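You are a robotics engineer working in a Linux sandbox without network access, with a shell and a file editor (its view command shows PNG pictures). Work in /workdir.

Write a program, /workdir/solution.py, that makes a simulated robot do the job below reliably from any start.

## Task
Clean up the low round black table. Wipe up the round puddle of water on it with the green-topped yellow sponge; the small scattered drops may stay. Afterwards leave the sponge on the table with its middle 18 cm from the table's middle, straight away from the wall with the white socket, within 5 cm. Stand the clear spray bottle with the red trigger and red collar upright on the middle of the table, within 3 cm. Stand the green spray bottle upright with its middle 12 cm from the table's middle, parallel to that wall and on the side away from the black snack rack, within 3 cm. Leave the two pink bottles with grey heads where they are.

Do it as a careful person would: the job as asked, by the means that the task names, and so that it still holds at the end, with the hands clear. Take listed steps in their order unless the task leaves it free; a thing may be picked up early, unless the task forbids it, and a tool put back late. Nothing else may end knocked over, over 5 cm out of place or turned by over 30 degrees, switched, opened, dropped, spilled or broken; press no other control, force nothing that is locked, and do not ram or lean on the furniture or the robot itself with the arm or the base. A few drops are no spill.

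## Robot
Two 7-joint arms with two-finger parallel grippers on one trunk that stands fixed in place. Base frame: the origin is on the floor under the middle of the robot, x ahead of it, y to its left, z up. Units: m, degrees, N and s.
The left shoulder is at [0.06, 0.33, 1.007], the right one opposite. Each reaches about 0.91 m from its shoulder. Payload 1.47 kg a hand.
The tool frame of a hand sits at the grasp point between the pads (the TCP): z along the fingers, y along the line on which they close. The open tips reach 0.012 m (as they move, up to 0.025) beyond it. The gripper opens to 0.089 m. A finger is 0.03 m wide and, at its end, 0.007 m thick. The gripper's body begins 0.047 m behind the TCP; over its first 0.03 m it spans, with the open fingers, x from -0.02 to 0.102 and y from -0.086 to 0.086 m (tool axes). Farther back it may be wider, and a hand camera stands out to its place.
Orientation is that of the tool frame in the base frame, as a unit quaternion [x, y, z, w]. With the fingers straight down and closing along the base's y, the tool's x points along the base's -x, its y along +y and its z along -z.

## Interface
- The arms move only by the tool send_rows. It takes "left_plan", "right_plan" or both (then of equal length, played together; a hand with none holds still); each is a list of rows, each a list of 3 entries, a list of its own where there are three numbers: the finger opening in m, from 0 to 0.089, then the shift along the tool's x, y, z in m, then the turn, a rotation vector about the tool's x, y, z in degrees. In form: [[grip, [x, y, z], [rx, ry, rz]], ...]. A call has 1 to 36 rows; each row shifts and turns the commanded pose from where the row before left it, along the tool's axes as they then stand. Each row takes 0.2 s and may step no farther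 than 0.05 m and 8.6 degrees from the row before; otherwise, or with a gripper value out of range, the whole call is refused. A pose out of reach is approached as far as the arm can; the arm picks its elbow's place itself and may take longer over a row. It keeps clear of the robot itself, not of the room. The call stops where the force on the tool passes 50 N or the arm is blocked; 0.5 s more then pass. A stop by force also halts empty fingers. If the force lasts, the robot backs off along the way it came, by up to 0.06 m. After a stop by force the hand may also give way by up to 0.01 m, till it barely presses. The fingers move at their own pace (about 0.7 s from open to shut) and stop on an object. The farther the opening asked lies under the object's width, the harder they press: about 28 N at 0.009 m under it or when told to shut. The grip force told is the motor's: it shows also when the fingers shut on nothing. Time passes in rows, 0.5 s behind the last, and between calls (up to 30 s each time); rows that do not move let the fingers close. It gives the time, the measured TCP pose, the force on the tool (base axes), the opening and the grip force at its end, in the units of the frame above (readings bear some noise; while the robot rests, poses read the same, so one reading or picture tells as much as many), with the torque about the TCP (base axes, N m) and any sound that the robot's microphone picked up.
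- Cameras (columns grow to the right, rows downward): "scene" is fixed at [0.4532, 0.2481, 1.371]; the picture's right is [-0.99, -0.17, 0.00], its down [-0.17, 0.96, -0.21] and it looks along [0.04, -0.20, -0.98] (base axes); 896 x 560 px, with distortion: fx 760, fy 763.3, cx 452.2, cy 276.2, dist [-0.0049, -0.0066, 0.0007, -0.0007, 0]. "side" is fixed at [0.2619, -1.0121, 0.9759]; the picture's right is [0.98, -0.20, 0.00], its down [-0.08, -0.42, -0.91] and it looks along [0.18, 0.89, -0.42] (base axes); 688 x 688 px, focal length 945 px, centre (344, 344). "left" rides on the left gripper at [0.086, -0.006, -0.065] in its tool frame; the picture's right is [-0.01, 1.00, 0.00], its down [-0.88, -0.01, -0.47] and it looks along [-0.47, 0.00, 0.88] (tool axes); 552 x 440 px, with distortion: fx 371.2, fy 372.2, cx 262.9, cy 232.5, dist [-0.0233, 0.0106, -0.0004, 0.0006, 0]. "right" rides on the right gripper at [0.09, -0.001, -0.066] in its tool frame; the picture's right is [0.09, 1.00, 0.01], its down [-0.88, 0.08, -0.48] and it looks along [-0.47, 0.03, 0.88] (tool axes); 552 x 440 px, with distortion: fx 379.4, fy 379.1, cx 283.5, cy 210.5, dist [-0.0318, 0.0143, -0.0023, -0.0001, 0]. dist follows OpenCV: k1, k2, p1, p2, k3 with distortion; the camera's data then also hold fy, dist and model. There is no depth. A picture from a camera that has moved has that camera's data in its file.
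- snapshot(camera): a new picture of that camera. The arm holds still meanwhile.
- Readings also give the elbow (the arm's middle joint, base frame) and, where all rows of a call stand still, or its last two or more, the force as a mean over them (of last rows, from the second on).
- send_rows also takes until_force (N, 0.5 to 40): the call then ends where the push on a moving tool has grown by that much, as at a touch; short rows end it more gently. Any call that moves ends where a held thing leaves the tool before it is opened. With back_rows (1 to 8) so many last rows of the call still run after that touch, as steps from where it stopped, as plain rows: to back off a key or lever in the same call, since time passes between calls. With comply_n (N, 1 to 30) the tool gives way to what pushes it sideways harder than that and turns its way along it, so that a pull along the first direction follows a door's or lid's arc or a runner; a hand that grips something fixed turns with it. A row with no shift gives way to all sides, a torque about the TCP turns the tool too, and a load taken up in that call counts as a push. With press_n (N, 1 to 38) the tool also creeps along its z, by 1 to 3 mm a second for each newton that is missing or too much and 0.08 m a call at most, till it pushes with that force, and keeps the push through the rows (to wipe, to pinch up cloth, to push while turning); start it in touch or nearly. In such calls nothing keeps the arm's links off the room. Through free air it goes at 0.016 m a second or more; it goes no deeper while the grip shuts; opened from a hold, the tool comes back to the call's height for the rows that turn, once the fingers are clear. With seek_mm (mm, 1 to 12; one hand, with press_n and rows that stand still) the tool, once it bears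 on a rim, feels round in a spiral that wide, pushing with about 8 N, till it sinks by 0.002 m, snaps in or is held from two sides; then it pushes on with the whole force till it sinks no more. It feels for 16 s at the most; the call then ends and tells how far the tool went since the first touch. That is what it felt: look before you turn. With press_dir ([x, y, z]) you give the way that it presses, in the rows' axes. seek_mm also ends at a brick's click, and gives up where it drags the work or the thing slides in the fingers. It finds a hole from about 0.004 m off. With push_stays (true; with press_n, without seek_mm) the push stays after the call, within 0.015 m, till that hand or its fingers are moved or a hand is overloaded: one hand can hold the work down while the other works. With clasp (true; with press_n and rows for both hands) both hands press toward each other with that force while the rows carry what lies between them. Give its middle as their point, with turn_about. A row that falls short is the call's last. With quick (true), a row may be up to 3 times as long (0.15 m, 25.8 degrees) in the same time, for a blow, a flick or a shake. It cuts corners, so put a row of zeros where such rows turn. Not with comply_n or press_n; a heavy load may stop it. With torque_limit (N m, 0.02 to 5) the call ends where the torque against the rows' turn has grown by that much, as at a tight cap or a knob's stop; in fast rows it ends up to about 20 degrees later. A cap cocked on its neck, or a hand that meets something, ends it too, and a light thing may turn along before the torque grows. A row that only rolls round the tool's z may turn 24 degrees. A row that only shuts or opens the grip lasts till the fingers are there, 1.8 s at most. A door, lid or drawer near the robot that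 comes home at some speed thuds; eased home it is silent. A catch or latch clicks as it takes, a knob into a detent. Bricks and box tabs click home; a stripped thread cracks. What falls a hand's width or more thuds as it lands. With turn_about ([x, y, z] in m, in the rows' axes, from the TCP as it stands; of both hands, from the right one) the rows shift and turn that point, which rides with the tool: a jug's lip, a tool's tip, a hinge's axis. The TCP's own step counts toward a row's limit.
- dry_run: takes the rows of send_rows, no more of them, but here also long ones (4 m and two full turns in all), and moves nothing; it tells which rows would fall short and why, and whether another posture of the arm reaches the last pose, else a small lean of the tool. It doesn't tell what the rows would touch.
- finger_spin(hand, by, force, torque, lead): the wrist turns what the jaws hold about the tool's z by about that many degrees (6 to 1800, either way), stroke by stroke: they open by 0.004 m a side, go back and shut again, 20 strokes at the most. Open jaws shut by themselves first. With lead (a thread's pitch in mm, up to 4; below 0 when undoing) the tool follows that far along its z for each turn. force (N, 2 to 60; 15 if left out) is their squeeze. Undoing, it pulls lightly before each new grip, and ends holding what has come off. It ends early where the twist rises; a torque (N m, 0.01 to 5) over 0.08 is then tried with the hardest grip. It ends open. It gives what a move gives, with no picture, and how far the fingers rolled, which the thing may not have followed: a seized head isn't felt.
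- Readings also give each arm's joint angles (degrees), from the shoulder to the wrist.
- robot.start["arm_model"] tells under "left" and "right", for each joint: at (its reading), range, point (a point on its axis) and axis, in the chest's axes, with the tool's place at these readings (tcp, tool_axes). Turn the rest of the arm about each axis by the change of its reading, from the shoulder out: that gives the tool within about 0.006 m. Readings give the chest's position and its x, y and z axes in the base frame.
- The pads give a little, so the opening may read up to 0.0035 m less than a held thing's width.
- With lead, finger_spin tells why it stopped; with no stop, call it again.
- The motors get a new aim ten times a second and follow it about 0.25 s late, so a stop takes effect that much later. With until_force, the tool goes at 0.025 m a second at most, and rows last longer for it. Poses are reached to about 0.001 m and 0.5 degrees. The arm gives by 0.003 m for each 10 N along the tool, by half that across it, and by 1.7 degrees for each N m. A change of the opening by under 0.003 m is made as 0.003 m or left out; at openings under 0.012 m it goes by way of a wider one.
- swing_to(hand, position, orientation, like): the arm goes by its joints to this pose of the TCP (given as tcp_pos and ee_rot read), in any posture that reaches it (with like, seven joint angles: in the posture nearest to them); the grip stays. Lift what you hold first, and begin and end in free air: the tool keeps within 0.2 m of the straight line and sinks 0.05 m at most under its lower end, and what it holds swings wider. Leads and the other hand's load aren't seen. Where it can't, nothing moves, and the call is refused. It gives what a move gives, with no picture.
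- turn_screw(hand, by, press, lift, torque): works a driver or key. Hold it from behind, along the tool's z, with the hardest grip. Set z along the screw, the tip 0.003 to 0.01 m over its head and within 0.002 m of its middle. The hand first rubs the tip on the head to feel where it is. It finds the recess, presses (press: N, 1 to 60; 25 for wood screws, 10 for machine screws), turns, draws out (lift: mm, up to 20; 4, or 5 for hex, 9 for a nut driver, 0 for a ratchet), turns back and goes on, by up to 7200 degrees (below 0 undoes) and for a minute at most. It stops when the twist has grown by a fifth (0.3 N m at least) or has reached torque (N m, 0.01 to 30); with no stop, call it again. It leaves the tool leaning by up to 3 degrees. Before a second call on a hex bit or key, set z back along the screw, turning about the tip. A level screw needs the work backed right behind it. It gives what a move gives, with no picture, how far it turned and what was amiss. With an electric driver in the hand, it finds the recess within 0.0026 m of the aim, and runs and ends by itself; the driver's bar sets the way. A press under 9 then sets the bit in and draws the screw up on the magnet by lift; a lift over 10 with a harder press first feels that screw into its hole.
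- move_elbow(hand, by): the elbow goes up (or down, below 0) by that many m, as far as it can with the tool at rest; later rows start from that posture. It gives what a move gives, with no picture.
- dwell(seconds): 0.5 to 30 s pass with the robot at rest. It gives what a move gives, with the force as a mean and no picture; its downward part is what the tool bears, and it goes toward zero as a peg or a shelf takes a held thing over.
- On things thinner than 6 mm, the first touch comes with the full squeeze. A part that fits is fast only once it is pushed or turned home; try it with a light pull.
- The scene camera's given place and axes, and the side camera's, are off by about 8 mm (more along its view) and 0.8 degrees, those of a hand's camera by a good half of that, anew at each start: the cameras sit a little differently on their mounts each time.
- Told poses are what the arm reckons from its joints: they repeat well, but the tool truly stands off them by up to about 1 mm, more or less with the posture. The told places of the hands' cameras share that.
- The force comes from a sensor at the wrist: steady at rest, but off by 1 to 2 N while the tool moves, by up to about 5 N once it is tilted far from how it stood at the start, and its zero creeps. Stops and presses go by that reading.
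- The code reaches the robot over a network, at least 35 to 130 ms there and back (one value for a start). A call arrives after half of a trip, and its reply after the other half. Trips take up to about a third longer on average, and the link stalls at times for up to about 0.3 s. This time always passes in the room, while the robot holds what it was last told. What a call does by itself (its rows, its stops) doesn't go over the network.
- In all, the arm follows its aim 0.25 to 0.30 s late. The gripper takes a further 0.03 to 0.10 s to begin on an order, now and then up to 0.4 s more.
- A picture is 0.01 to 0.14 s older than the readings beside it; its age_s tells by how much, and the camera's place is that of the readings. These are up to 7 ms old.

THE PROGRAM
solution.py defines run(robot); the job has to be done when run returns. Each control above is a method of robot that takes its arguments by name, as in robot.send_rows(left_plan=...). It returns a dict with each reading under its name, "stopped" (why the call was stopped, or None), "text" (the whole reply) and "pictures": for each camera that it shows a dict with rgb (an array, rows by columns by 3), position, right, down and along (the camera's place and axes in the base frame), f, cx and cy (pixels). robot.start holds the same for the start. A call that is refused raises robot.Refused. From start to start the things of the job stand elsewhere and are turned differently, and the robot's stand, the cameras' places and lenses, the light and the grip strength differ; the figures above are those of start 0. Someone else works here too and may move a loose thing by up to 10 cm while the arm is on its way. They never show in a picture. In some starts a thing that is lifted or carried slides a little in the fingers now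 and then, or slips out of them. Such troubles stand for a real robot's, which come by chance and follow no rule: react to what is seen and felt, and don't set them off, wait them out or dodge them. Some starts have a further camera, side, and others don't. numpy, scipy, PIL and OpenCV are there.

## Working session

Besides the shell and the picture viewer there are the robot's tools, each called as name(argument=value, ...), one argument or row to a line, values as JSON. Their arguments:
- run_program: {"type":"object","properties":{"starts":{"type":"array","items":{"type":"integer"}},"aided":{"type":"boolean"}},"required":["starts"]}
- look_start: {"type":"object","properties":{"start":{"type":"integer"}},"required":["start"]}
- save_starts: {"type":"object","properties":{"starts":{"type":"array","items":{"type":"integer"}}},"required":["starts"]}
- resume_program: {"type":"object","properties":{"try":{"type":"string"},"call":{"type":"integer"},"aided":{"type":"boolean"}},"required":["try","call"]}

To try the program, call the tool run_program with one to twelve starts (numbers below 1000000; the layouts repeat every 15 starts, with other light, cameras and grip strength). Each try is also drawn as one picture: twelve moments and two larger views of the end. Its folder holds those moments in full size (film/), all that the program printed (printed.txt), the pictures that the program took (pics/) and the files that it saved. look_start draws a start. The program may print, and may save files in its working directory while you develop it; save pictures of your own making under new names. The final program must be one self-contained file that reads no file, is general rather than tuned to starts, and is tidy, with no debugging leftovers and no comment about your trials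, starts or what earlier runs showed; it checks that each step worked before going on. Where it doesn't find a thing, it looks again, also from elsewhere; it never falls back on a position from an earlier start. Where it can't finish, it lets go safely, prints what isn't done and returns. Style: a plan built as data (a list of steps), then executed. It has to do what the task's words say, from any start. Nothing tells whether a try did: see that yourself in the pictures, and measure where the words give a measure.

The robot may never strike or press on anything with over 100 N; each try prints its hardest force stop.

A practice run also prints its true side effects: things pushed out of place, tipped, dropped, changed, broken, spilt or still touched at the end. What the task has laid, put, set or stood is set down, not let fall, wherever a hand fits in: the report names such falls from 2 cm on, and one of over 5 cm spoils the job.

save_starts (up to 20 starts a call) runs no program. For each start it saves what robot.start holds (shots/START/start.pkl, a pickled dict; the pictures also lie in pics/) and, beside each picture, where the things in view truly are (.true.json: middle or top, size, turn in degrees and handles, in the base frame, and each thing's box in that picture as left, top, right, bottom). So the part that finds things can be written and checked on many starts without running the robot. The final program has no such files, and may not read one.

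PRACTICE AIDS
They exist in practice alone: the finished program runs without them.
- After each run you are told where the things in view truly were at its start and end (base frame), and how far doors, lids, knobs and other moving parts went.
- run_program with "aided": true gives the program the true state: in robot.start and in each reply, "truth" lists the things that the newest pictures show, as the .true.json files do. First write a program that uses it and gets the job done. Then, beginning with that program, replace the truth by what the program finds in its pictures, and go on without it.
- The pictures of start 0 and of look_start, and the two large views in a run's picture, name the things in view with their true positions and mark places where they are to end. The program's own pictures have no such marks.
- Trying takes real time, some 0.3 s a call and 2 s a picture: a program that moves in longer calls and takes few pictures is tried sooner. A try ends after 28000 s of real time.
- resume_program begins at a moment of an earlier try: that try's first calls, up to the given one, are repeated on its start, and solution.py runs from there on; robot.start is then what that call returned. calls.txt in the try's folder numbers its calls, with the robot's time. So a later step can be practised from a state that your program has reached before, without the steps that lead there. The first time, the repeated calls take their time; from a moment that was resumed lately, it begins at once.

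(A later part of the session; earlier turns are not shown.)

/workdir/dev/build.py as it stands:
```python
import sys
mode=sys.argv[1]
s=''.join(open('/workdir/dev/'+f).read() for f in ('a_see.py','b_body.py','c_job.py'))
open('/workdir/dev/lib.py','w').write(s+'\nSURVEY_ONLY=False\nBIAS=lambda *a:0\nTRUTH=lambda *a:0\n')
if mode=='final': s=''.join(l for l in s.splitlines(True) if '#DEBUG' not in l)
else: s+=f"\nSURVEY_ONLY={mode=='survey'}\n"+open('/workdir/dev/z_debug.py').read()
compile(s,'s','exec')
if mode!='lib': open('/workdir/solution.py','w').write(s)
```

run_program(
  starts=[20116,31207,45318,52229],
  aided=true,
)

```text
start 20116: the program ran to its end; ended at 196 s after 122 calls; force stops 0; side effects: none; picture: runs/009_start20116/film.png
truly, at the start (base frame, m): sponge middle [0.527, -0.204, 0.308]; round table top [0.566, 0.062, 0.291], turned -38.0 degrees; green spray bottle middle [0.305, 0.032, 0.362], turned -43.0 degrees; clear spray bottle middle [0.691, -0.166, 0.361], turned -39.0 degrees; pink bottle's nozzle middle [0.585, 0.326, 0.468], turned to 90.0 degrees (shut 0.0, open 90.0); pink-collared spray head middle [0.622, 0.297, 0.389], turned -38.0 degrees; trigger middle [0.593, 0.32, 0.436], turned to -0.0 degrees (shut 0.0, open 20.0); clear bottle's nozzle middle [0.649, -0.131, 0.468], turned to 90.0 degrees (shut 0.0, open 90.0); red-collared spray head middle [0.685, -0.16, 0.389], turned -39.0 degrees; trigger middle [0.656, -0.137, 0.436], turned to -0.0 degrees (shut 0.0, open 20.0); hooded spray head middle [0.3, 0.037, 0.395], turned -43.0 degrees; pink bottle's nozzle middle [0.742, 0.202, 0.468], turned to 90.0 degrees (shut 0.0, open 90.0); green bottle's nozzle middle [0.261, 0.072, 0.474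], turned to 90.0 degrees (shut 0.0, open 90.0); pink spray bottle middle [0.628, 0.292, 0.361], turned -38.0 degrees; trigger middle [0.268, 0.066, 0.44], turned to -0.0 degrees (shut 0.0, open 20.0); trigger middle [0.75, 0.196, 0.436], turned to -0.0 degrees (shut 0.0, open 20.0)
truly, at the end (base frame, m): sponge middle [0.449, -0.078, 0.308]; round table top [0.566, 0.062, 0.291], turned -38.0 degrees; green spray bottle middle [0.475, 0.137, 0.362], turned -163.0 degrees; clear spray bottle middle [0.562, 0.057, 0.361], turned 44.0 degrees; pink bottle's nozzle middle [0.585, 0.326, 0.468], turned to 90.0 degrees (shut 0.0, open 90.0); trigger middle [0.593, 0.32, 0.436], turned to -0.0 degrees (shut 0.0, open 20.0); pink-collared spray head middle [0.622, 0.297, 0.389], turned -38.0 degrees
truly, parts that move: pink bottle's nozzle turns from 0 (shut) to 90 (open) degrees: 90 at the start, 90 to 90 on the way, 90 at the end; trigger turns from 0 (shut) to 20 (open) degrees: -0 at the start, -0 to -0 on the way, -0 at the end; clear bottle's nozzle turns from 0 (shut) to 90 (open) degrees: 90 at the start, 90 to 90 on the way, 90 at the end; trigger turns from 0 (shut) to 20 (open) degrees: -0 at the start, -0 to -0 on the way, -0 at the end; pink bottle's nozzle turns from 0 (shut) to 90 (open) degrees: 90 at the start, 90 to 90 on the way, 90 at the end; green bottle's nozzle turns from 0 (shut) to 90 (open) degrees: 90 at the start, 90 to 90 on the way, 90 at the end; trigger turns from 0 (shut) to 20 (open) degrees: -0 at the start, -0 to -0 on the way, -0 at the end; trigger turns from 0 (shut) to 20 (open) degrees: -0 at the start, -0 to -0 on the way, -0 at the end

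start 31207: the program ran to its end; ended at 201 s after 133 calls; force stops 0; side effects: none; picture: runs/009_start31207/film.png
truly, at the start (base frame, m): sponge middle [0.407, -0.155, 0.313]; round table top [0.619, 0.018, 0.297], turned -84.0 degrees; green spray bottle middle [0.422, 0.192, 0.368], turned -80.0 degrees; clear spray bottle middle [0.54, -0.222, 0.367], turned -84.0 degrees; clear bottle's nozzle middle [0.534, -0.167, 0.474], turned to 90.0 degrees (shut 0.0, open 90.0); red-collared spray head middle [0.539, -0.214, 0.395], turned -84.0 degrees; trigger middle [0.535, -0.177, 0.442], turned to -0.0 degrees (shut 0.0, open 20.0); hooded spray head middle [0.421, 0.199, 0.401], turned -80.0 degrees; green bottle's nozzle middle [0.412, 0.251, 0.48], turned to 90.0 degrees (shut 0.0, open 90.0); trigger middle [0.413, 0.241, 0.446], turned to -0.0 degrees (shut 0.0, open 20.0); pink-collared spray head middle [0.847, -0.058, 0.395], turned -84.0 degrees; pink bottle's nozzle middle [0.843, -0.012, 0.474], turned to 90.0 degrees (shut 0.0, open 90.0); trigger middle [0.843, -0.021, 0.442], turned to -0.0 degrees (shut 0.0, open 20.0); pink bottle's nozzle middle [0.823, 0.187, 0.474], turned to 90.0 degrees (shut 0.0, open 90.0); pink spray bottle middle [0.848, -0.067, 0.367], turned -84.0 degrees; pink-collared spray head middle [0.828, 0.141, 0.395], turned -84.0 degrees
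truly, at the end (base frame, m): sponge middle [0.435, 0.004, 0.313]; round table top [0.619, 0.018, 0.297], turned -84.0 degrees; green spray bottle middle [0.605, 0.139, 0.368], turned -81.0 degrees; clear spray bottle middle [0.618, 0.022, 0.367], turned 23.0 degrees; green bottle's nozzle middle [0.595, 0.198, 0.48], turned to 90.0 degrees (shut 0.0, open 90.0); trigger middle [0.597, 0.188, 0.446], turned to -0.0 degrees (shut 0.0, open 20.0)
truly, parts that move: clear bottle's nozzle turns from 0 (shut) to 90 (open) degrees: 90 at the start, 90 to 90 on the way, 90 at the end; trigger turns from 0 (shut) to 20 (open) degrees: -0 at the start, -0 to -0 on the way, -0 at the end; green bottle's nozzle turns from 0 (shut) to 90 (open) degrees: 90 at the start, 90 to 90 on the way, 90 at the end; trigger turns from 0 (shut) to 20 (open) degrees: -0 at the start, -0 to -0 on the way, -0 at the end; pink bottle's nozzle turns from 0 (shut) to 90 (open) degrees: 90 at the start, 90 to 90 on the way, 90 at the end; trigger turns from 0 (shut) to 20 (open) degrees: -0 at the start, -0 to -0 on the way, -0 at the end; pink bottle's nozzle turns from 0 (shut) to 90 (open) degrees: 90 at the start, 90 to 90 on the way, 90 at the end; pink bottle's nozzle turns from 0 (shut) to 90 (open) degrees: 90 at the start, 90 to 90 on the way, 90 at the end

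start 45318: the program ran to its end; ended at 193 s after 124 calls; force stops 0; side effects: none; picture: runs/009_start45318/film.png
truly, at the start (base frame, m): sponge middle [0.487, -0.117, 0.309]; round table top [0.541, 0.138, 0.293], turned -45.0 degrees; green spray bottle middle [0.29, 0.136, 0.364], turned -48.0 degrees; clear spray bottle middle [0.633, -0.087, 0.362], turned -41.0 degrees; clear bottle's nozzle middle [0.591, -0.051, 0.469], turned to 90.0 degrees (shut 0.0, open 90.0); red-collared spray head middle [0.626, -0.082, 0.391], turned -41.0 degrees; trigger middle [0.598, -0.057, 0.438], turned to -0.0 degrees (shut 0.0, open 20.0); pink bottle's nozzle middle [0.593, 0.398, 0.469], turned to 90.0 degrees (shut 0.0, open 90.0); pink-collared spray head middle [0.626, 0.365, 0.391], turned -45.0 degrees; trigger middle [0.599, 0.391, 0.438], turned to -0.0 degrees (shut 0.0, open 20.0); green bottle's nozzle middle [0.251, 0.181, 0.476], turned to 90.0 degrees (shut 0.0, open 90.0); hooded spray head middle [0.286, 0.142, 0.396], turned -48.0 degrees; pink bottle's nozzle middle [0.733, 0.256, 0.469], turned to 90.0 degrees (shut 0.0, open 90.0); pink spray bottle middle [0.631, 0.359, 0.362], turned -45.0 degrees; trigger middle [0.257, 0.174, 0.441], turned to -0.0 degrees (shut 0.0, open 20.0); trigger middle [0.74, 0.249, 0.438], turned to -0.0 degrees (shut 0.0, open 20.0)
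truly, at the end (base frame, m): sponge middle [0.421, 0.004, 0.309]; round table top [0.541, 0.138, 0.293], turned -45.0 degrees; green spray bottle middle [0.454, 0.218, 0.364], turned -138.0 degrees; clear spray bottle middle [0.537, 0.133, 0.362], turned 42.0 degrees
truly, parts that move: clear bottle's nozzle turns from 0 (shut) to 90 (open) degrees: 90 at the start, 90 to 90 on the way, 90 at the end; trigger turns from 0 (shut) to 20 (open) degrees: -0 at the start, -0 to -0 on the way, -0 at the end; pink bottle's nozzle turns from 0 (shut) to 90 (open) degrees: 90 at the start, 90 to 90 on the way, 90 at the end; trigger turns from 0 (shut) to 20 (open) degrees: -0 at the start, -0 to -0 on the way, -0 at the end; green bottle's nozzle turns from 0 (shut) to 90 (open) degrees: 90 at the start, 90 to 90 on the way, 90 at the end; pink bottle's nozzle turns from 0 (shut) to 90 (open) degrees: 90 at the start, 90 to 90 on the way, 90 at the end; trigger turns from 0 (shut) to 20 (open) degrees: -0 at the start, -0 to -0 on the way, -0 at the end; trigger turns from 0 (shut) to 20 (open) degrees: -0 at the start, -0 to -0 on the way, -0 at the end

start 52229: the program ran to its end; ended at 203 s after 126 calls; force stops 0; side effects: none; picture: runs/009_start52229/film.png
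truly, at the start (base frame, m): sponge middle [0.492, -0.137, 0.312]; round table top [0.555, 0.127, 0.295], turned -44.0 degrees; green spray bottle middle [0.293, 0.121, 0.366], turned -49.0 degrees; clear spray bottle middle [0.64, -0.106, 0.365], turned -44.0 degrees; red-collared spray head middle [0.634, -0.1, 0.393], turned -44.0 degrees; clear bottle's nozzle middle [0.6, -0.067, 0.472], turned to 90.0 degrees (shut 0.0, open 90.0); trigger middle [0.607, -0.074, 0.44], turned to -0.0 degrees (shut 0.0, open 20.0); hooded spray head middle [0.288, 0.127, 0.399], turned -49.0 degrees; pink bottle's nozzle middle [0.6, 0.388, 0.472], turned to 90.0 degrees (shut 0.0, open 90.0); green bottle's nozzle middle [0.253, 0.167, 0.478], turned to 90.0 degrees (shut 0.0, open 90.0); pink-collared spray head middle [0.634, 0.355, 0.393], turned -44.0 degrees; trigger middle [0.607, 0.381, 0.44], turned to -0.0 degrees (shut 0.0, open 20.0); trigger middle [0.26, 0.159, 0.444], turned to -0.0 degrees (shut 0.0, open 20.0); pink bottle's nozzle middle [0.744, 0.249, 0.472], turned to 90.0 degrees (shut 0.0, open 90.0); trigger middle [0.751, 0.242, 0.44], turned to -0.0 degrees (shut 0.0, open 20.0); pink spray bottle middle [0.639, 0.35, 0.365], turned -44.0 degrees
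truly, at the end (base frame, m): sponge middle [0.431, -0.002, 0.312]; round table top [0.555, 0.127, 0.295], turned -44.0 degrees; green spray bottle middle [0.467, 0.21, 0.366], turned -138.0 degrees; clear spray bottle middle [0.553, 0.125, 0.365], turned 38.0 degrees; pink bottle's nozzle middle [0.6, 0.388, 0.472], turned to 90.0 degrees (shut 0.0, open 90.0); trigger middle [0.607, 0.381, 0.44], turned to -0.0 degrees (shut 0.0, open 20.0); green bottle's nozzle middle [0.511, 0.25, 0.478], turned to 90.0 degrees (shut 0.0, open 90.0)
truly, parts that move: clear bottle's nozzle turns from 0 (shut) to 90 (open) degrees: 90 at the start, 90 to 90 on the way, 90 at the end; trigger turns from 0 (shut) to 20 (open) degrees: -0 at the start, -0 to -0 on the way, -0 at the end; pink bottle's nozzle turns from 0 (shut) to 90 (open) degrees: 90 at the start, 90 to 90 on the way, 90 at the end; green bottle's nozzle turns from 0 (shut) to 90 (open) degrees: 90 at the start, 90 to 90 on the way, 90 at the end; trigger turns from 0 (shut) to 20 (open) degrees: -0 at the start, -0 to -0 on the way, -0 at the end; trigger turns from 0 (shut) to 20 (open) degrees: -0 at the start, -0 to -0 on the way, -0 at the end; pink bottle's nozzle turns from 0 (shut) to 90 (open) degrees: 90 at the start, 90 to 90 on the way, 90 at the end; trigger turns from 0 (shut) to 20 (open) degrees: -0 at the start, -0 to -0 on the way, -0 at the end
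```

```bash
cd /workdir/dev && wc -l a_see.py b_body.py c_job.py z_debug.py build.py && cat a_see.py
```

```text
  688 a_see.py
  164 b_body.py
  617 c_job.py
   47 z_debug.py
    8 build.py
 1524 total
"""Clean up the low round table: wipe up the puddle, then put the sponge and two bottles in place.

The program surveys the room, builds the plan as a list of steps and carries it out. It checks
every step by camera and repeats what does not hold. Lengths are in m, angles in degrees.
"""
from contextlib import suppress
from copy import copy
from dataclasses import dataclass, replace
from itertools import product
from operator import itemgetter

import cv2
import numpy as np
from scipy.optimize import least_squares
from scipy.spatial import ConvexHull, cKDTree
from scipy.spatial.transform import Rotation

HANDS = ("left", "right")
UP = np.array([0.0, 0.0, 1.0])
TABLE_RADIUS = 0.35  # nominal; the rim is measured
SCORE = COST = itemgetter(0)  # sort key of rated options


class Setback(Exception):
    """An action did not go as intended."""


# ------------------------------------------------------------------------------------ geometry

def heading(degrees):
    angle = np.radians(degrees)
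    return np.stack([np.cos(angle), np.sin(angle), np.zeros_like(angle)], -1)


def bearing(vector):
    return np.degrees(np.arctan2(vector[1], vector[0]))


def wrap(degrees, period=360):
    return (degrees + period / 2) % period - period / 2


def apart(a, b):
    """Level distance between points."""
    return np.linalg.norm(np.asarray(a)[..., :2] - np.asarray(b)[..., :2], axis=-1)


def turned(yaw, pitch=0.0):
    """Rotation matrix for a turn about the vertical, then about the turned y axis."""
    (cz, cy), (sz, sy) = np.cos(np.radians([yaw, pitch])), np.sin(np.radians([yaw, pitch]))
    return np.array([[cz * cy, -sz, cz * sy], [sz * cy, cz, sz * sy], [-sy, 0.0, cy]])


def level_grid(middle, half, step):
    ticks = np.arange(-round(half / step), round(half / step) + 1) * step
    x, y = np.meshgrid(ticks, ticks)
    return np.stack([x, y, np.zeros_like(x)], -1) + middle


def block(xs, ys, zs):
    return np.array(list(product(xs, ys, zs)), float)


def lathe(*rings, sides=20):
    """Corners of a round solid, given as (height, radius) rings."""
    return np.vstack([r * heading(np.arange(sides) * 360 / sides) + z * UP for z, r in rings])


def slab(half_width, *outline):
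    """Corners of a flat-sided solid, given as its (x, z) outline."""
    return np.array([(x, y, z) for x, z in outline for y in (-half_width, half_width)])


def surface_points(corners, spacing=0.01):
    """Points spread over the surface of a convex solid."""
    shares = np.array([(a, b, 12 - a - b) for a in range(13) for b in range(13 - a)]) / 12
    points = (shares @ corners[ConvexHull(corners).simplices]).reshape(-1, 3)
    return points[np.unique(np.round(points / spacing), axis=0, return_index=True)[1]]


# ------------------------------------------------------------------------- what things look like

PLAIN, PALE, PALE_BEYOND, BLUSH, PEACH, RED, YELLOW, GREEN, TEAL, HIDDEN = COLOURS = range(10)


def agreement_table():
    """What a pixel counts for a model, by the colour expected (row) and seen (column)."""
    table = np.full((len(COLOURS), len(COLOURS)), -0.4)
    table[:, PLAIN] = -1
    np.fill_diagonal(table, 1)
    table[PALE, PALE_BEYOND] = 0.2
    table[[BLUSH, TEAL], PALE] = -0.1
    table[RED, RED] = table[PEACH, PEACH] = 2
    table[PLAIN] = table[:, HIDDEN] = 0
    return table


AGREEMENT = agreement_table()


class Kind:
    """A kind of thing: coloured convex parts about its foot, and how it is held from above.

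    The first part is the body, by whose colour it is sought; `marks` have to be seen as well.
    """

    def __init__(self, name, parts, marks=(), period=360, count=1,
                 grip_height=0.0, grip_width=0.0, squeeze=0.0, opening=0.0,
                 leans=(30, 20, 10, 0, -10, -20, -30, -40, -50), shifts=(0.003,),
                 skews=(0, 20, -20, 40, -40)):
        self.name, self.marks, self.period, self.count = name, marks, period, count
        self.grip_height, self.grip_width = grip_height, grip_width
        self.squeeze, self.opening = squeeze, opening
        self.holds = list(product(leans, shifts, skews))
        self.colours = [colour for colour, _ in parts]
        self.corners = np.vstack([corners for _, corners in parts])
        self.splits = np.cumsum([len(corners) for _, corners in parts])[:-1]
        self.surface = np.vstack([surface_points(corners) for _, corners in parts])
        self.nearest = cKDTree(self.surface)
        self.rising = np.argsort([corners[:, 2].max() for _, corners in parts])


def slim_sprayer(trim):
    """Parts of the slim-headed spray bottle; x points to the nozzle."""
    return [
        (BLUSH, lathe((0, .033), (.012, .038), (.04, .039), (.07, .034), (.1, .025), (.122, .016))),
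        (trim, lathe((.126, .017), (.142, .017))),
        (PALE, lathe((.142, .014), (.167, .009))),
        (trim, slab(.005, (.035, .168), (.047, .168), (.063, .112), (.059, .111), (.036, .145))),
        (trim, slab(.007, (.048, .169), (.048, .183), (.066, .181), (.066, .171))),
        (PALE, slab(.008, (-.03, .17), (-.029, .176), (-.015, .184), (.005, .187), (.03, .188),
                    (.048, .184), (.048, .168))),
    ]


SPONGE = Kind("sponge", [
    (GREEN, block((-.045, .045), (-.03, .03), (.024, .032))),
    (YELLOW, block((-.045, .045), (-.03, .03), (.002, .024))),
], period=180, grip_height=0.032, grip_width=0.06, squeeze=0.048, opening=0.085,
    leans=(15, 0, -15, -30), shifts=(0, 0.02, -0.02), skews=(0, 15, -15))
CLEAR_BOTTLE = Kind("clear spray bottle", slim_sprayer(RED), marks=(RED,),
                    grip_height=0.181, grip_width=0.019, opening=0.08)
GREEN_BOTTLE = Kind("green spray bottle", [
    (TEAL, lathe((0, .037), (.01, .041), (.04, .039), (.07, .034), (.1, .026), (.14, .016))),
    (PALE, slab(.005, (.037, .17), (.051, .17), (.067, .115), (.063, .114), (.038, .148))),
    (PALE, slab(.007, (.053, .176), (.053, .19), (.07, .188), (.07, .178))),
    (PALE, slab(.0128, (-.038, .174), (-.034, .184), (-.016, .196), (.02, .199), (.05, .194),
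                (.053, .17), (.016, .156), (-.015, .156))),
], grip_height=0.184, grip_width=0.025, opening=0.08, skews=(0, 20, -20))
PINK_BOTTLE = Kind("pink bottle", slim_sprayer(PEACH), marks=(PEACH,), count=2)
KINDS = (SPONGE, CLEAR_BOTTLE, GREEN_BOTTLE, PINK_BOTTLE)


@dataclass(frozen=True, eq=False)
class Thing:
    kind: Kind
    foot: np.ndarray
    yaw: float = 0.0
    scale: float = 1.0
    pitch: float = 0.0

    def placed(self, points):
        return self.foot + self.scale * points @ turned(self.yaw, self.pitch).T

    def distance(self, points):
        """From its surface to the nearest of these points, up to 5 cm."""
        local = (points - self.foot) @ turned(self.yaw, self.pitch)
        return self.kind.nearest.query(local, distance_upper_bound=0.05)[0].min()

    def nudged(self, by):
        """The thing shifted along, across and up, then turned, scaled and pitched."""
        return Thing(self.kind, self.foot + turned(self.yaw) @ by[:3],
                     self.yaw + by[3], self.scale + by[4], self.pitch + by[5])


@dataclass(frozen=True, eq=False)
class Table:
    middle: np.ndarray
    radius: float = TABLE_RADIUS


@dataclass(frozen=True, eq=False)
class Wall:
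    foot: np.ndarray  # its point on the floor nearest to the table's middle
    facing: float  # the bearing from the table to the wall

    def gap(self, points):
        return (self.foot - points) @ heading(self.facing)


# -------------------------------------------------------------------------------------- pictures

class View:
    """A picture with its camera. `free` marks the pixels that the robot does not cover."""

    def __init__(self, name, picture):
        self.name = name
        self.rgb = cv2.GaussianBlur(np.asarray(picture["rgb"], np.float32), (0, 0), 0.8)
        self.grey = self.rgb.mean(2)
        self.tone = np.log(self.grey + 8)
        self.free = np.ones(self.grey.shape, np.uint8)
        self.colours = self.edges = None
        self.focal = np.array([picture["f"], picture.get("fy", picture["f"])])
        self.centre = np.array([picture["cx"], picture["cy"]])
        self.dist = np.asarray(picture.get("dist", np.zeros(5)), float)
        self.place = self.told_place = np.asarray(picture["position"], float)
        self.axes = self.told_axes = Rotation.from_matrix(
            [picture[axis] for axis in ("right", "down", "along")]).as_matrix()

    def remount(self, error):
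        """Correct the told camera pose by a shift and a rotation vector in its own axes."""
        self.place = self.told_place + error[:3] @ self.told_axes
        self.axes = Rotation.from_rotvec(error[3:]).as_matrix() @ self.told_axes

    def bend(self, xy):
        k1, k2, p1, p2, k3 = self.dist
        x, y = xy[..., 0], xy[..., 1]
        r2 = np.minimum(x * x + y * y, 1.5)
        gain = 1 + r2 * (k1 + r2 * (k2 + r2 * k3))
        return np.stack([x * gain + 2 * p1 * x * y + p2 * (r2 + 2 * x * x),
                         y * gain + 2 * p2 * x * y + p1 * (r2 + 2 * y * y)], -1)

    def project(self, points):
        local = (points - self.place) @ self.axes.T
        xy = np.clip(local[..., :2] / np.maximum(local[..., 2:], 1e-4), -30, 30)
        return self.bend(xy) * self.focal + self.centre

    def on_level(self, pixels, z):
        """Where the rays through these pixels meet the level plane at height z."""
        xy = bent = (pixels - self.centre) / self.focal
        for _ in range(3):
            xy = xy + bent - self.bend(xy)
        rays = xy @ self.axes[:2] + self.axes[2]
        return self.place + rays * (z - self.place[2]) / np.minimum(rays[..., 2:], -1e-6)

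    def sample(self, points, *images):
        """Each image's values at a two-dimensional array of points in the room."""
        pixels = self.project(points).astype(np.float32)
        return [cv2.remap(image, pixels, None, cv2.INTER_LINEAR) for image in images]

    def uncovered(self, solids, margin=0):
        """The free pixels that none of these convex solids covers."""
        free = self.free.copy()
        for corners in solids:
            ahead = corners[(corners - self.place) @ self.axes[2] > 0.02]
            if len(ahead) > 2:
                cv2.fillConvexPoly(free, cv2.convexHull(self.project(ahead).astype(np.int32)), 0)
        return cv2.erode(free, np.ones((2 * margin + 1,) * 2), borderValue=0)

    def without(self, things):
        """A copy in which these things count as cover."""
        view = copy(self)
        view.free = self.uncovered(solids_of(things), 2)
        view.colours = np.where(view.free, self.colours, np.uint8(HIDDEN))
        return view

    def name_colours(self, white, table):
        """Sort the pixels into the named colours, given what white looks like to the camera."""
        hue, saturation, value = cv2.split(
            cv2.cvtColor((self.rgb / white).astype(np.float32), cv2.COLOR_RGB2HSV))
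        top = table.middle + lathe((0, table.radius), sides=90)
        beyond = self.uncovered([top]) > 0
        pale = (value > 0.55) & (saturation < 0.3)
        self.colours = np.where(pale, np.where(beyond, PALE_BEYOND, PALE), PLAIN).astype(np.uint8)
        for colour, low, high, least in ((BLUSH, -35, 45, 0.07), (PEACH, 14, 36, 0.28),
                                         (RED, -20, 18, 0.52), (YELLOW, 36, 85, 0.28),
                                         (GREEN, 85, 156, 0.22), (TEAL, 156, 200, 0.2)):
            self.colours[((hue - low) % 360 < high - low) & (saturation > least)
                         & (saturation * value > 0.025 + 0.22 * least)] = colour
        self.colours[self.free == 0] = HIDDEN
        slope = np.hypot(*gradients(self.tone))
        self.edges = np.minimum(slope / 0.04, 1) * self.free


def gradients(image):
    return [cv2.Sobel(image, cv2.CV_32F, *order) / 8 for order in ((1, 0), (0, 1))]


def disc(diameter):
    return cv2.getStructuringElement(cv2.MORPH_ELLIPSE, (diameter, diameter))


def dark_disc_votes(tone, free, radius, slack, full):
    """For each pixel, how well the picture brightens outward on a ring about it (-1 to 1)."""
    gx, gy = gradients(tone)
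    weight = cv2.erode(free, np.ones((5, 5))) / np.maximum(np.hypot(gx, gy), full)
    size = int(radius + 2 * slack + 1)
    y, x = np.mgrid[-size:size + 1, -size:size + 1]
    r = np.hypot(x, y) + 1e-6
    ring = np.exp(-0.5 * ((r - radius) / slack) ** 2)
    ring /= ring.sum() * r
    return sum(cv2.filter2D(g * weight, -1, ring * d, borderType=cv2.BORDER_CONSTANT)
               for g, d in ((gx, x), (gy, y)))


def solids_of(things):
    return [part for thing in things
            for part in np.split(thing.placed(thing.kind.corners), thing.kind.splits)]


# ------------------------------------------------------------------------- the table and the room

def find_table(views):
    """The dark round top, to about 2 cm, or None."""
    best, table, step = 0.2, None, 0.008
    for z in np.arange(0.18, 0.46, 0.015):
        grid = level_grid([0.55, 0, z], 0.95, step)
        votes = sum(dark_disc_votes(*v.sample(grid, v.tone, v.free), TABLE_RADIUS / step, 1.2, 0.12)
                    for v in views)
        if votes.max() > best:
            best, table = votes.max(), Table(grid.reshape(-1, 3)[votes.argmax()])
    return table


def measure_rim(views, table):
    """The table as a circle fitted to the rim of its top."""
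    outward = heading(np.arange(0, 360, 2.0))
    for band in (0.04, 0.012):
        radii = table.radius + np.arange(-band, band, 0.001)
        spokes = table.middle + outward[:, None] * radii[:, None]
        rim = []
        for view in views:
            tone, free = view.sample(spokes, view.tone, view.uncovered([], 2))
            rise = tone[:, 6:] - tone[:, :-6]
            top_edge = outward @ (view.place - table.middle) < table.radius
            usable = free.all(1) & (rise.max(1) > 0.25) & top_edge
            rim.append(spokes[usable, rise.argmax(1)[usable] + 3])
        rim = np.vstack(rim)
        if len(rim) < 60:
            raise Setback("too little of the table's rim is in view")
        x, y, radius = least_squares(lambda c: apart(rim, c) - c[2],
                                     [*table.middle[:2], table.radius],
                                     loss="cauchy", f_scale=band / 10).x
        table = Table(np.array([x, y, table.middle[2]]), radius)
    return table


def find_drops(view, table):
    """The pixel middles of the small bright drops on the table, and their colour."""
    size = int(0.025 * view.focal[0] / (view.place[2] - table.middle[2])) | 1
    ground = cv2.morphologyEx(view.grey, cv2.MORPH_OPEN, np.ones((size, size)))
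    bright = (view.grey > 1.8 * ground + 22).astype(np.uint8)
    _, labels, stats, middles = cv2.connectedComponentsWithStats(bright)
    span, area = stats[:, 2:4].max(1), stats[:, 4]
    keep = ((apart(view.on_level(middles, table.middle[2]), table.middle) < table.radius - 0.02)
< truncated lines 353-390 >
... for layer, shift in zip(layers, shifts)])

    def misfit(x, a, b, near):
        spots = np.vstack(lay(x))
        gaps = (spots[a] - spots[b])[:, :2]
        gaps /= (1 + (gaps ** 2).sum(1, keepdims=True) / (near / 3) ** 2) ** 0.4
        return np.r_[gaps.ravel() * 1e4 / np.sqrt(len(a)), x[1:] / spread]

    heights = table.middle[2] + np.arange(-0.04, 0.041, 0.008)
    _, x, spots = max(map(overlay, heights), key=SCORE)
    for near in (0.005, 0.004, 0.003, 0.002):
        pairs = cKDTree(spots).query_pairs(near, output_type="ndarray")
        a, b = pairs[owner[pairs[:, 0]] != owner[pairs[:, 1]]].T
        if len(np.union1d(a, b)) < 0.4 * len(spots):
            raise Setback("the cameras' pictures of the table do not match")
        x = least_squares(misfit, x, x_scale=0.01, max_nfev=15, args=(a, b, near)).x
        spots = np.vstack(lay(x))
    return x[0], dict(zip(names, x[1:].reshape(-1, 6)))


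def past_table(view, table, things=()):
    """The free pixels that show the room beside the table."""
    top = table.middle + lathe((0, table.radius + 0.02), (-0.03, table.radius + 0.02), sides=60)
    return view.uncovered([top, *PEDESTAL, *solids_of(things)], 3)


def black_level(view, table):
    """The tone of the black table in this view, or None where it is not seen."""
    tone, free = view.sample(level_grid(table.middle, 0.68 * table.radius, 0.01), view.tone, view.free)
    return np.median(tone[free > 0]) if free.sum() > 100 else None


def find_walls(views, table):
    """Walls near the table, the clearest first, by their skirting: an unbroken black band."""
    facings = np.arange(0, 360, 1.0)
    distances = table.radius + np.arange(-0.03, 0.3, 0.005)
    below = table.middle * [1, 1, 0]
    lines = (below + 0.035 * UP + heading(facings)[:, None, None] * distances[:, None, None]
             + heading(facings + 90)[:, None, None] * np.arange(-1, 1, 0.025)[:, None])
    score = np.zeros(lines.shape[:2])
    for view in views:
        black = black_level(view, table)
        if black is None:
            continue
        room = past_table(view, table) > 0
        width = int(0.1 * view.focal[0] / view.place[2]) | 1
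        around = cv2.morphologyEx(view.tone, cv2.MORPH_CLOSE, np.ones((width, width)))
        band = (around - view.tone > 0.3) & (around > black + 0.55)
        light = (view.tone > black + 0.55) & (np.ptp(view.rgb, axis=2) < 0.4 * view.grey)
        votes = room * np.where(band, 1, np.where(light, -1, 0))
        length = view.sample(lines.reshape(len(facings), -1, 3), votes.astype(np.float32))[0]
        length = 0.025 * length.reshape(lines.shape[:3]).sum(2)
        score += cv2.blur(cv2.dilate(length, np.ones((3, 7))), (5, 3))
    walls, least = [], max(0.12, score.max() / 2)
    while score.max() > least:
        i, j = np.unravel_index(score.argmax(), score.shape)
        walls.append(Wall(below + heading(facings[i]) * distances[j], facings[i]))
        walls[-1].__dict__['score'] = score.max() #DEBUG
        score[abs(wrap(facings - facings[i])) < 45] = 0
    return walls


def socket_likeness(views, table, wall, things):
    """How clearly a small, light square stands out on this wall (0 to 1)."""
    step, half = 0.004, 11
    along, z = np.meshgrid(np.arange(-0.8, 0.8, step), np.arange(0.12, 0.6, step))
    face = wall.foot + along[..., None] * heading(wall.facing + 90) + z[..., None] * UP
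    best = 0.0
    for view in views:
        tone, free = view.sample(face, view.tone, past_table(view, table, things))
        slopes, sides = np.abs(gradients(tone)), []
        for axis, slope, other in zip((1, 0), slopes, slopes[::-1]):
            edge = free * np.float32(slope > np.maximum(0.012, 2.5 * other))
            run = cv2.dilate(cv2.blur(edge, (1, 17) if axis else (17, 1)), disc(5))
            sides += [np.roll(run, shift, axis) for shift in (half, -half)]
        light = cv2.erode(tone, disc(2 * half + 9)) > np.percentile(view.tone, 90) - 1
        best = max(best, (np.sort(sides, axis=0)[1] * light).max())
        m = np.sort(sides, axis=0)[1] * light; wall.__dict__.setdefault('socket', []).append((round(m.max(), 2), round(along.flat[m.argmax()], 2), round(z.flat[m.argmax()], 2))) #DEBUG
    return best


def beside_table(table, wall, side):
    """Floor points along the wall beside the table, to the left (1) or right (-1) facing it."""
    along, out = np.meshgrid(table.radius + np.arange(0.2, 0.65, 0.01), np.arange(0.04, 0.3, 0.01))
    return (wall.foot + side * along[..., None] * heading(wall.facing + 90)
            - out[..., None] * heading(wall.facing))


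def find_rack_side(views, table, wall):
    """The side of the table on which the black rack hides the floor, or None if unclear."""
    dark, seen = {1: 0, -1: 0}, {1: 0, -1: 0}
    for view in views:
        black = black_level(view, table)
        if black is None:
            continue
        for side in seen:
            tone, free = view.sample(beside_table(table, wall, side), view.tone,
                                     past_table(view, table))
            dark[side] += np.count_nonzero(tone[free > 0] < black + 0.25)
            seen[side] += np.count_nonzero(free)
    share = {side: dark[side] / (seen[side] + 100) for side in seen}
    wall.__dict__['rack'] = (share, seen) #DEBUG
    side = max(share, key=share.get)
    return side if share[side] > 0.25 + share[-side] else None


# ----------------------------------------------------------------------- the things on the table

STANDING = np.diag([0.006, 0.006, 0, 8, 0.02, 0])[[0, 1, 3, 4]]  # nudges to a standing thing


def compare(view, thing):
    """Draw the thing into the view: pixel counts by colour expected and seen, and edge support."""
    counts = np.zeros_like(AGREEMENT)
    corners = thing.placed(thing.kind.corners)
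    pixels = view.project(corners)
    size = view.free.shape[::-1]
    (left, top), (right, bottom) = np.clip([pixels.min(0) - 2, pixels.max(0) + 3], 0, size).astype(int)
    if right - left < 3 or bottom - top < 3 or ((corners - view.place) @ view.axes[2]).min() < 0.02:
        return counts, 0.0
    drawn = np.zeros((bottom - top, right - left), np.uint8)
    parts = np.split(((pixels - (left, top)) * 16).astype(np.int32), thing.kind.splits)
    for i in thing.kind.rising:
        cv2.fillConvexPoly(drawn, cv2.convexHull(parts[i]), thing.kind.colours[i], shift=4)
    window = np.s_[top:bottom, left:right]
    counts += cv2.calcHist([drawn, view.colours[window]], [0, 1], None,
                           counts.shape, [0, len(COLOURS)] * 2)
    counts[PLAIN] = counts[:, HIDDEN] = 0
    outline = cv2.morphologyEx(drawn, cv2.MORPH_GRADIENT, disc(3))
    return counts, cv2.mean(view.edges[window], outline)[0]


def footprint(view, thing):
    """About how many pixels the whole thing would cover in this view."""
    outline = cv2.convexHull(view.project(thing.placed(thing.kind.corners)).astype(np.float32))
    return max(cv2.contourArea(outline), 1.0)


def in_view(view, thing):
    return compare(view, thing)[0].sum() / footprint(view, thing)


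def fit(views, thing, nudges=STANDING, sizes=(1, 0.5, 0.25, 0.12)):
    """Nudge the thing till it agrees best with the views; gives the score and the thing."""
    upright = replace(thing, yaw=0.0)
    weights = [1 / footprint(view, upright) for view in views]

    def score(candidate):
        compared = [compare(view, candidate) for view in views]
        return (sum((counts * AGREEMENT).sum() * weight + 0.3 * edges
                    for (counts, edges), weight in zip(compared, weights))
                - 15 * (candidate.scale - 1) ** 2)

    best = score(thing)
    for size in sizes:
        for _ in range(12):
            before = best
            for nudge, sign in product(nudges, (size, -size)):
                candidate = thing.nudged(sign * nudge)
                value = score(candidate)
                if value > best:
                    best, thing = value, candidate
            if best == before:
                break
    return best, thing


def evidence(views, thing):
    """Areas by colour expected and seen, summed over the views; the whole thing counts 1 in each."""
    return sum((compare(view, thing)[0] / footprint(view, thing) for view in views),
               np.zeros_like(AGREEMENT))


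def confirmed(views, thing, expected=False):
    """Whether the views show the thing there; where it is not expected, its marks have to show."""
    areas, body, slack = evidence(views, thing), thing.kind.colours[0], 0.01 if expected else 0
    thing.__dict__['conf'] = [round(areas.sum(),2), round(areas[body, PLAIN] / (areas[body].sum() + 1e-9), 2)]+[round(areas[c, c] / (areas[c].sum()+1e-9),2) for c in (body, *thing.kind.marks)] #DEBUG
    return (areas.sum() > 0.4 and areas[body, PLAIN] < 0.45 * areas[body].sum()
            and all(areas[c, c] + slack > 0.25 * areas[c].sum() for c in (body, *thing.kind.marks)))


def gone(views, thing):
    """Whether the bare table shows where the thing was."""
    body = evidence(views, thing)[thing.kind.colours[0]]
    return body[PLAIN] > max(0.06, 0.45 * body.sum())


def colour_spots(views, table, colour):
    """The few spots on the table over which the views show the most of a colour."""
    step = 0.004
    grid = level_grid(table.middle, table.radius, step)
    hits, seen = np.sum([view.sample(grid + 0.03 * UP, np.float32(view.colours == colour), view.free)
                         for view in views], axis=0)
    share = cv2.GaussianBlur(hits / np.maximum(seen, 1), (0, 0), 0.02 / step)
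    share[apart(grid, table.middle) > table.radius] = 0
    spots = []
    while share.max() > 0.2 and len(spots) < 5:
        spots.append(grid.reshape(-1, 3)[share.argmax()])
        share[apart(grid, spots[-1]) < 0.07] = 0
    return spots


def find_things(views, table, kind, known=()):
    """The things of this kind that stand on the table.

    A known thing keeps its pose unless the views speak against it.
    """
    searches = [[Thing(kind, spot, yaw) for yaw in range(0, kind.period, 20)]
                for spot in colour_spots(views, table, kind.colours[0])]
    found = []
    for guesses in searches + [[old] for old in known]:
        near = [view for view in views if in_view(view, guesses[0]) > 0.15]
        tries = sorted((fit(near, guess, STANDING[:2], (1,)) for guess in guesses), key=SCORE)
        score, thing = max((fit(near, start) for _, start in tries[-3:]), key=SCORE)
        old = next((old for old in known if apart(old.foot, thing.foot) < 0.04), None)
        if old:
            doubt = 0.04 + 0.8 * max(0, 0.85 - evidence(near, old).sum())
            thing = old if fit(near, old, sizes=())[0] > score - doubt else thing
        if confirmed(near, thing, expected=bool(old)):
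            found.append((score / len(near), thing))
    hidden = [old for old in known if not gone(views, old)]
    things = []
    for thing in [thing for _, thing in sorted(found, key=SCORE, reverse=True)] + hidden:
        if all(apart(thing.foot, other.foot) > 0.06 for other in things):
            things.append(thing)
    return things[:kind.count]


@dataclass(frozen=True, eq=False)
class Puddle:
    """The puddle, with maps over a grid of points about it."""
    grid: np.ndarray
    area: np.ndarray
    drops: np.ndarray
    contrast: float  # how much lighter than the table it looks

    def circle(self, wet):
        """Middle and radius of the smallest circle about these grid points."""
        (x, y), radius = cv2.minEnclosingCircle(self.grid[wet][:, :2].astype(np.float32) * 1000)
        return np.array([x / 1000, y / 1000, self.grid[0, 0, 2]]), radius / 1000


def bare_top(views, table, things, grid):
    """For each view, the tone over the grid and where it shows the table's top itself."""
    on_top = apart(grid, table.middle) < table.radius - 0.008
    for view in views:
        tone, free = view.sample(grid, view.tone, view.uncovered(solids_of(things), 4))
        yield tone, (free > 0) & on_top


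def lightness(views, table, things, grid, dry):
    """For each view, how much lighter the top is than a plane through its dry part; NaN if unseen."""
    maps = []
    basis = np.dstack([grid[..., :2], np.ones(dry.shape)])
    for tone, seen in bare_top(views, table, things, grid):
        use = dry & seen
        if use.sum() < 0.3 * dry.sum():
            continue
        excess = tone - np.median(tone[use])
        for _ in range(3):
            plain = use & (abs(excess) < max(0.25, np.median(abs(excess[use]))))
            excess = tone - basis @ np.linalg.lstsq(basis[plain], tone[plain], rcond=None)[0]
        maps.append(np.where(seen, excess, np.nan))
    return np.ma.median(np.ma.masked_invalid(maps or [np.full(dry.shape, np.nan)]), axis=0)


def lightest_patch(views, table, things):
    """The middle of the patch, far wider than a drop, that most outshines the top about it."""
    grid = level_grid(table.middle, table.radius, 0.003)
    rises = []
    for tone, seen in bare_top(views, table, things, grid):
        even = cv2.erode(tone * seen, disc(13))
        usable = np.float32(even > 0)
        ground = cv2.blur(even, (45, 45)) / np.maximum(cv2.blur(usable, (45, 45)), 1e-3)
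        rises.append(np.ma.masked_where(usable == 0, even - ground))
    rise = cv2.GaussianBlur(np.ma.median(np.ma.stack(rises), axis=0).filled(0), (0, 0), 3)
    print('rise', rise.max().round(2), rise[apart(grid, grid.reshape(-1, 3)[rise.argmax()]) > 0.06].max().round(2)) #DEBUG
    return grid.reshape(-1, 3)[rise.argmax()]


def find_puddle(views, table, things):
    """The evenly lighter round patch on the top, or None."""
    middle = lightest_patch(views, table, things)
    grid = level_grid(middle, 0.12, 0.0015)
    out = apart(grid, middle)
    excess = lightness(views, table, things, grid, out > 0.08).filled(0).astype(np.float32)
    even = cv2.morphologyEx(excess, cv2.MORPH_OPEN, disc(13))
    contrast = float(np.median(even[out < 0.02]))
    _, patches = cv2.connectedComponents(
        cv2.morphologyEx(np.uint8(even > 0.6 * contrast), cv2.MORPH_OPEN, disc(21)))
    area = patches == patches.flat[out.argmin()]
    print('contrast', round(contrast, 2), area.sum(), out[area].max().round(3)) #DEBUG
    if contrast < 0.2 or out[area].max() > 0.11:
        return None
    drops = cv2.dilate(np.uint8(excess - even > 0.2), disc(5)) > 0
    return Puddle(grid, area, drops, contrast)


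def water_left(views, table, things, puddle):
    """Where on the puddle's grid water still shows, or None if too little of it is in view."""
    wiped = cv2.dilate(puddle.area.astype(np.uint8), disc(21)) > 0
    excess = lightness(views, table, things, puddle.grid, ~wiped & ~puddle.drops)
    if np.ma.getmaskarray(excess)[puddle.area].mean() > 0.05:
        return None
    wet = (excess.filled(0) > 0.6 * puddle.contrast) & wiped & ~puddle.drops
    return cv2.morphologyEx(wet.astype(np.uint8), cv2.MORPH_OPEN, disc(3)) > 0
```

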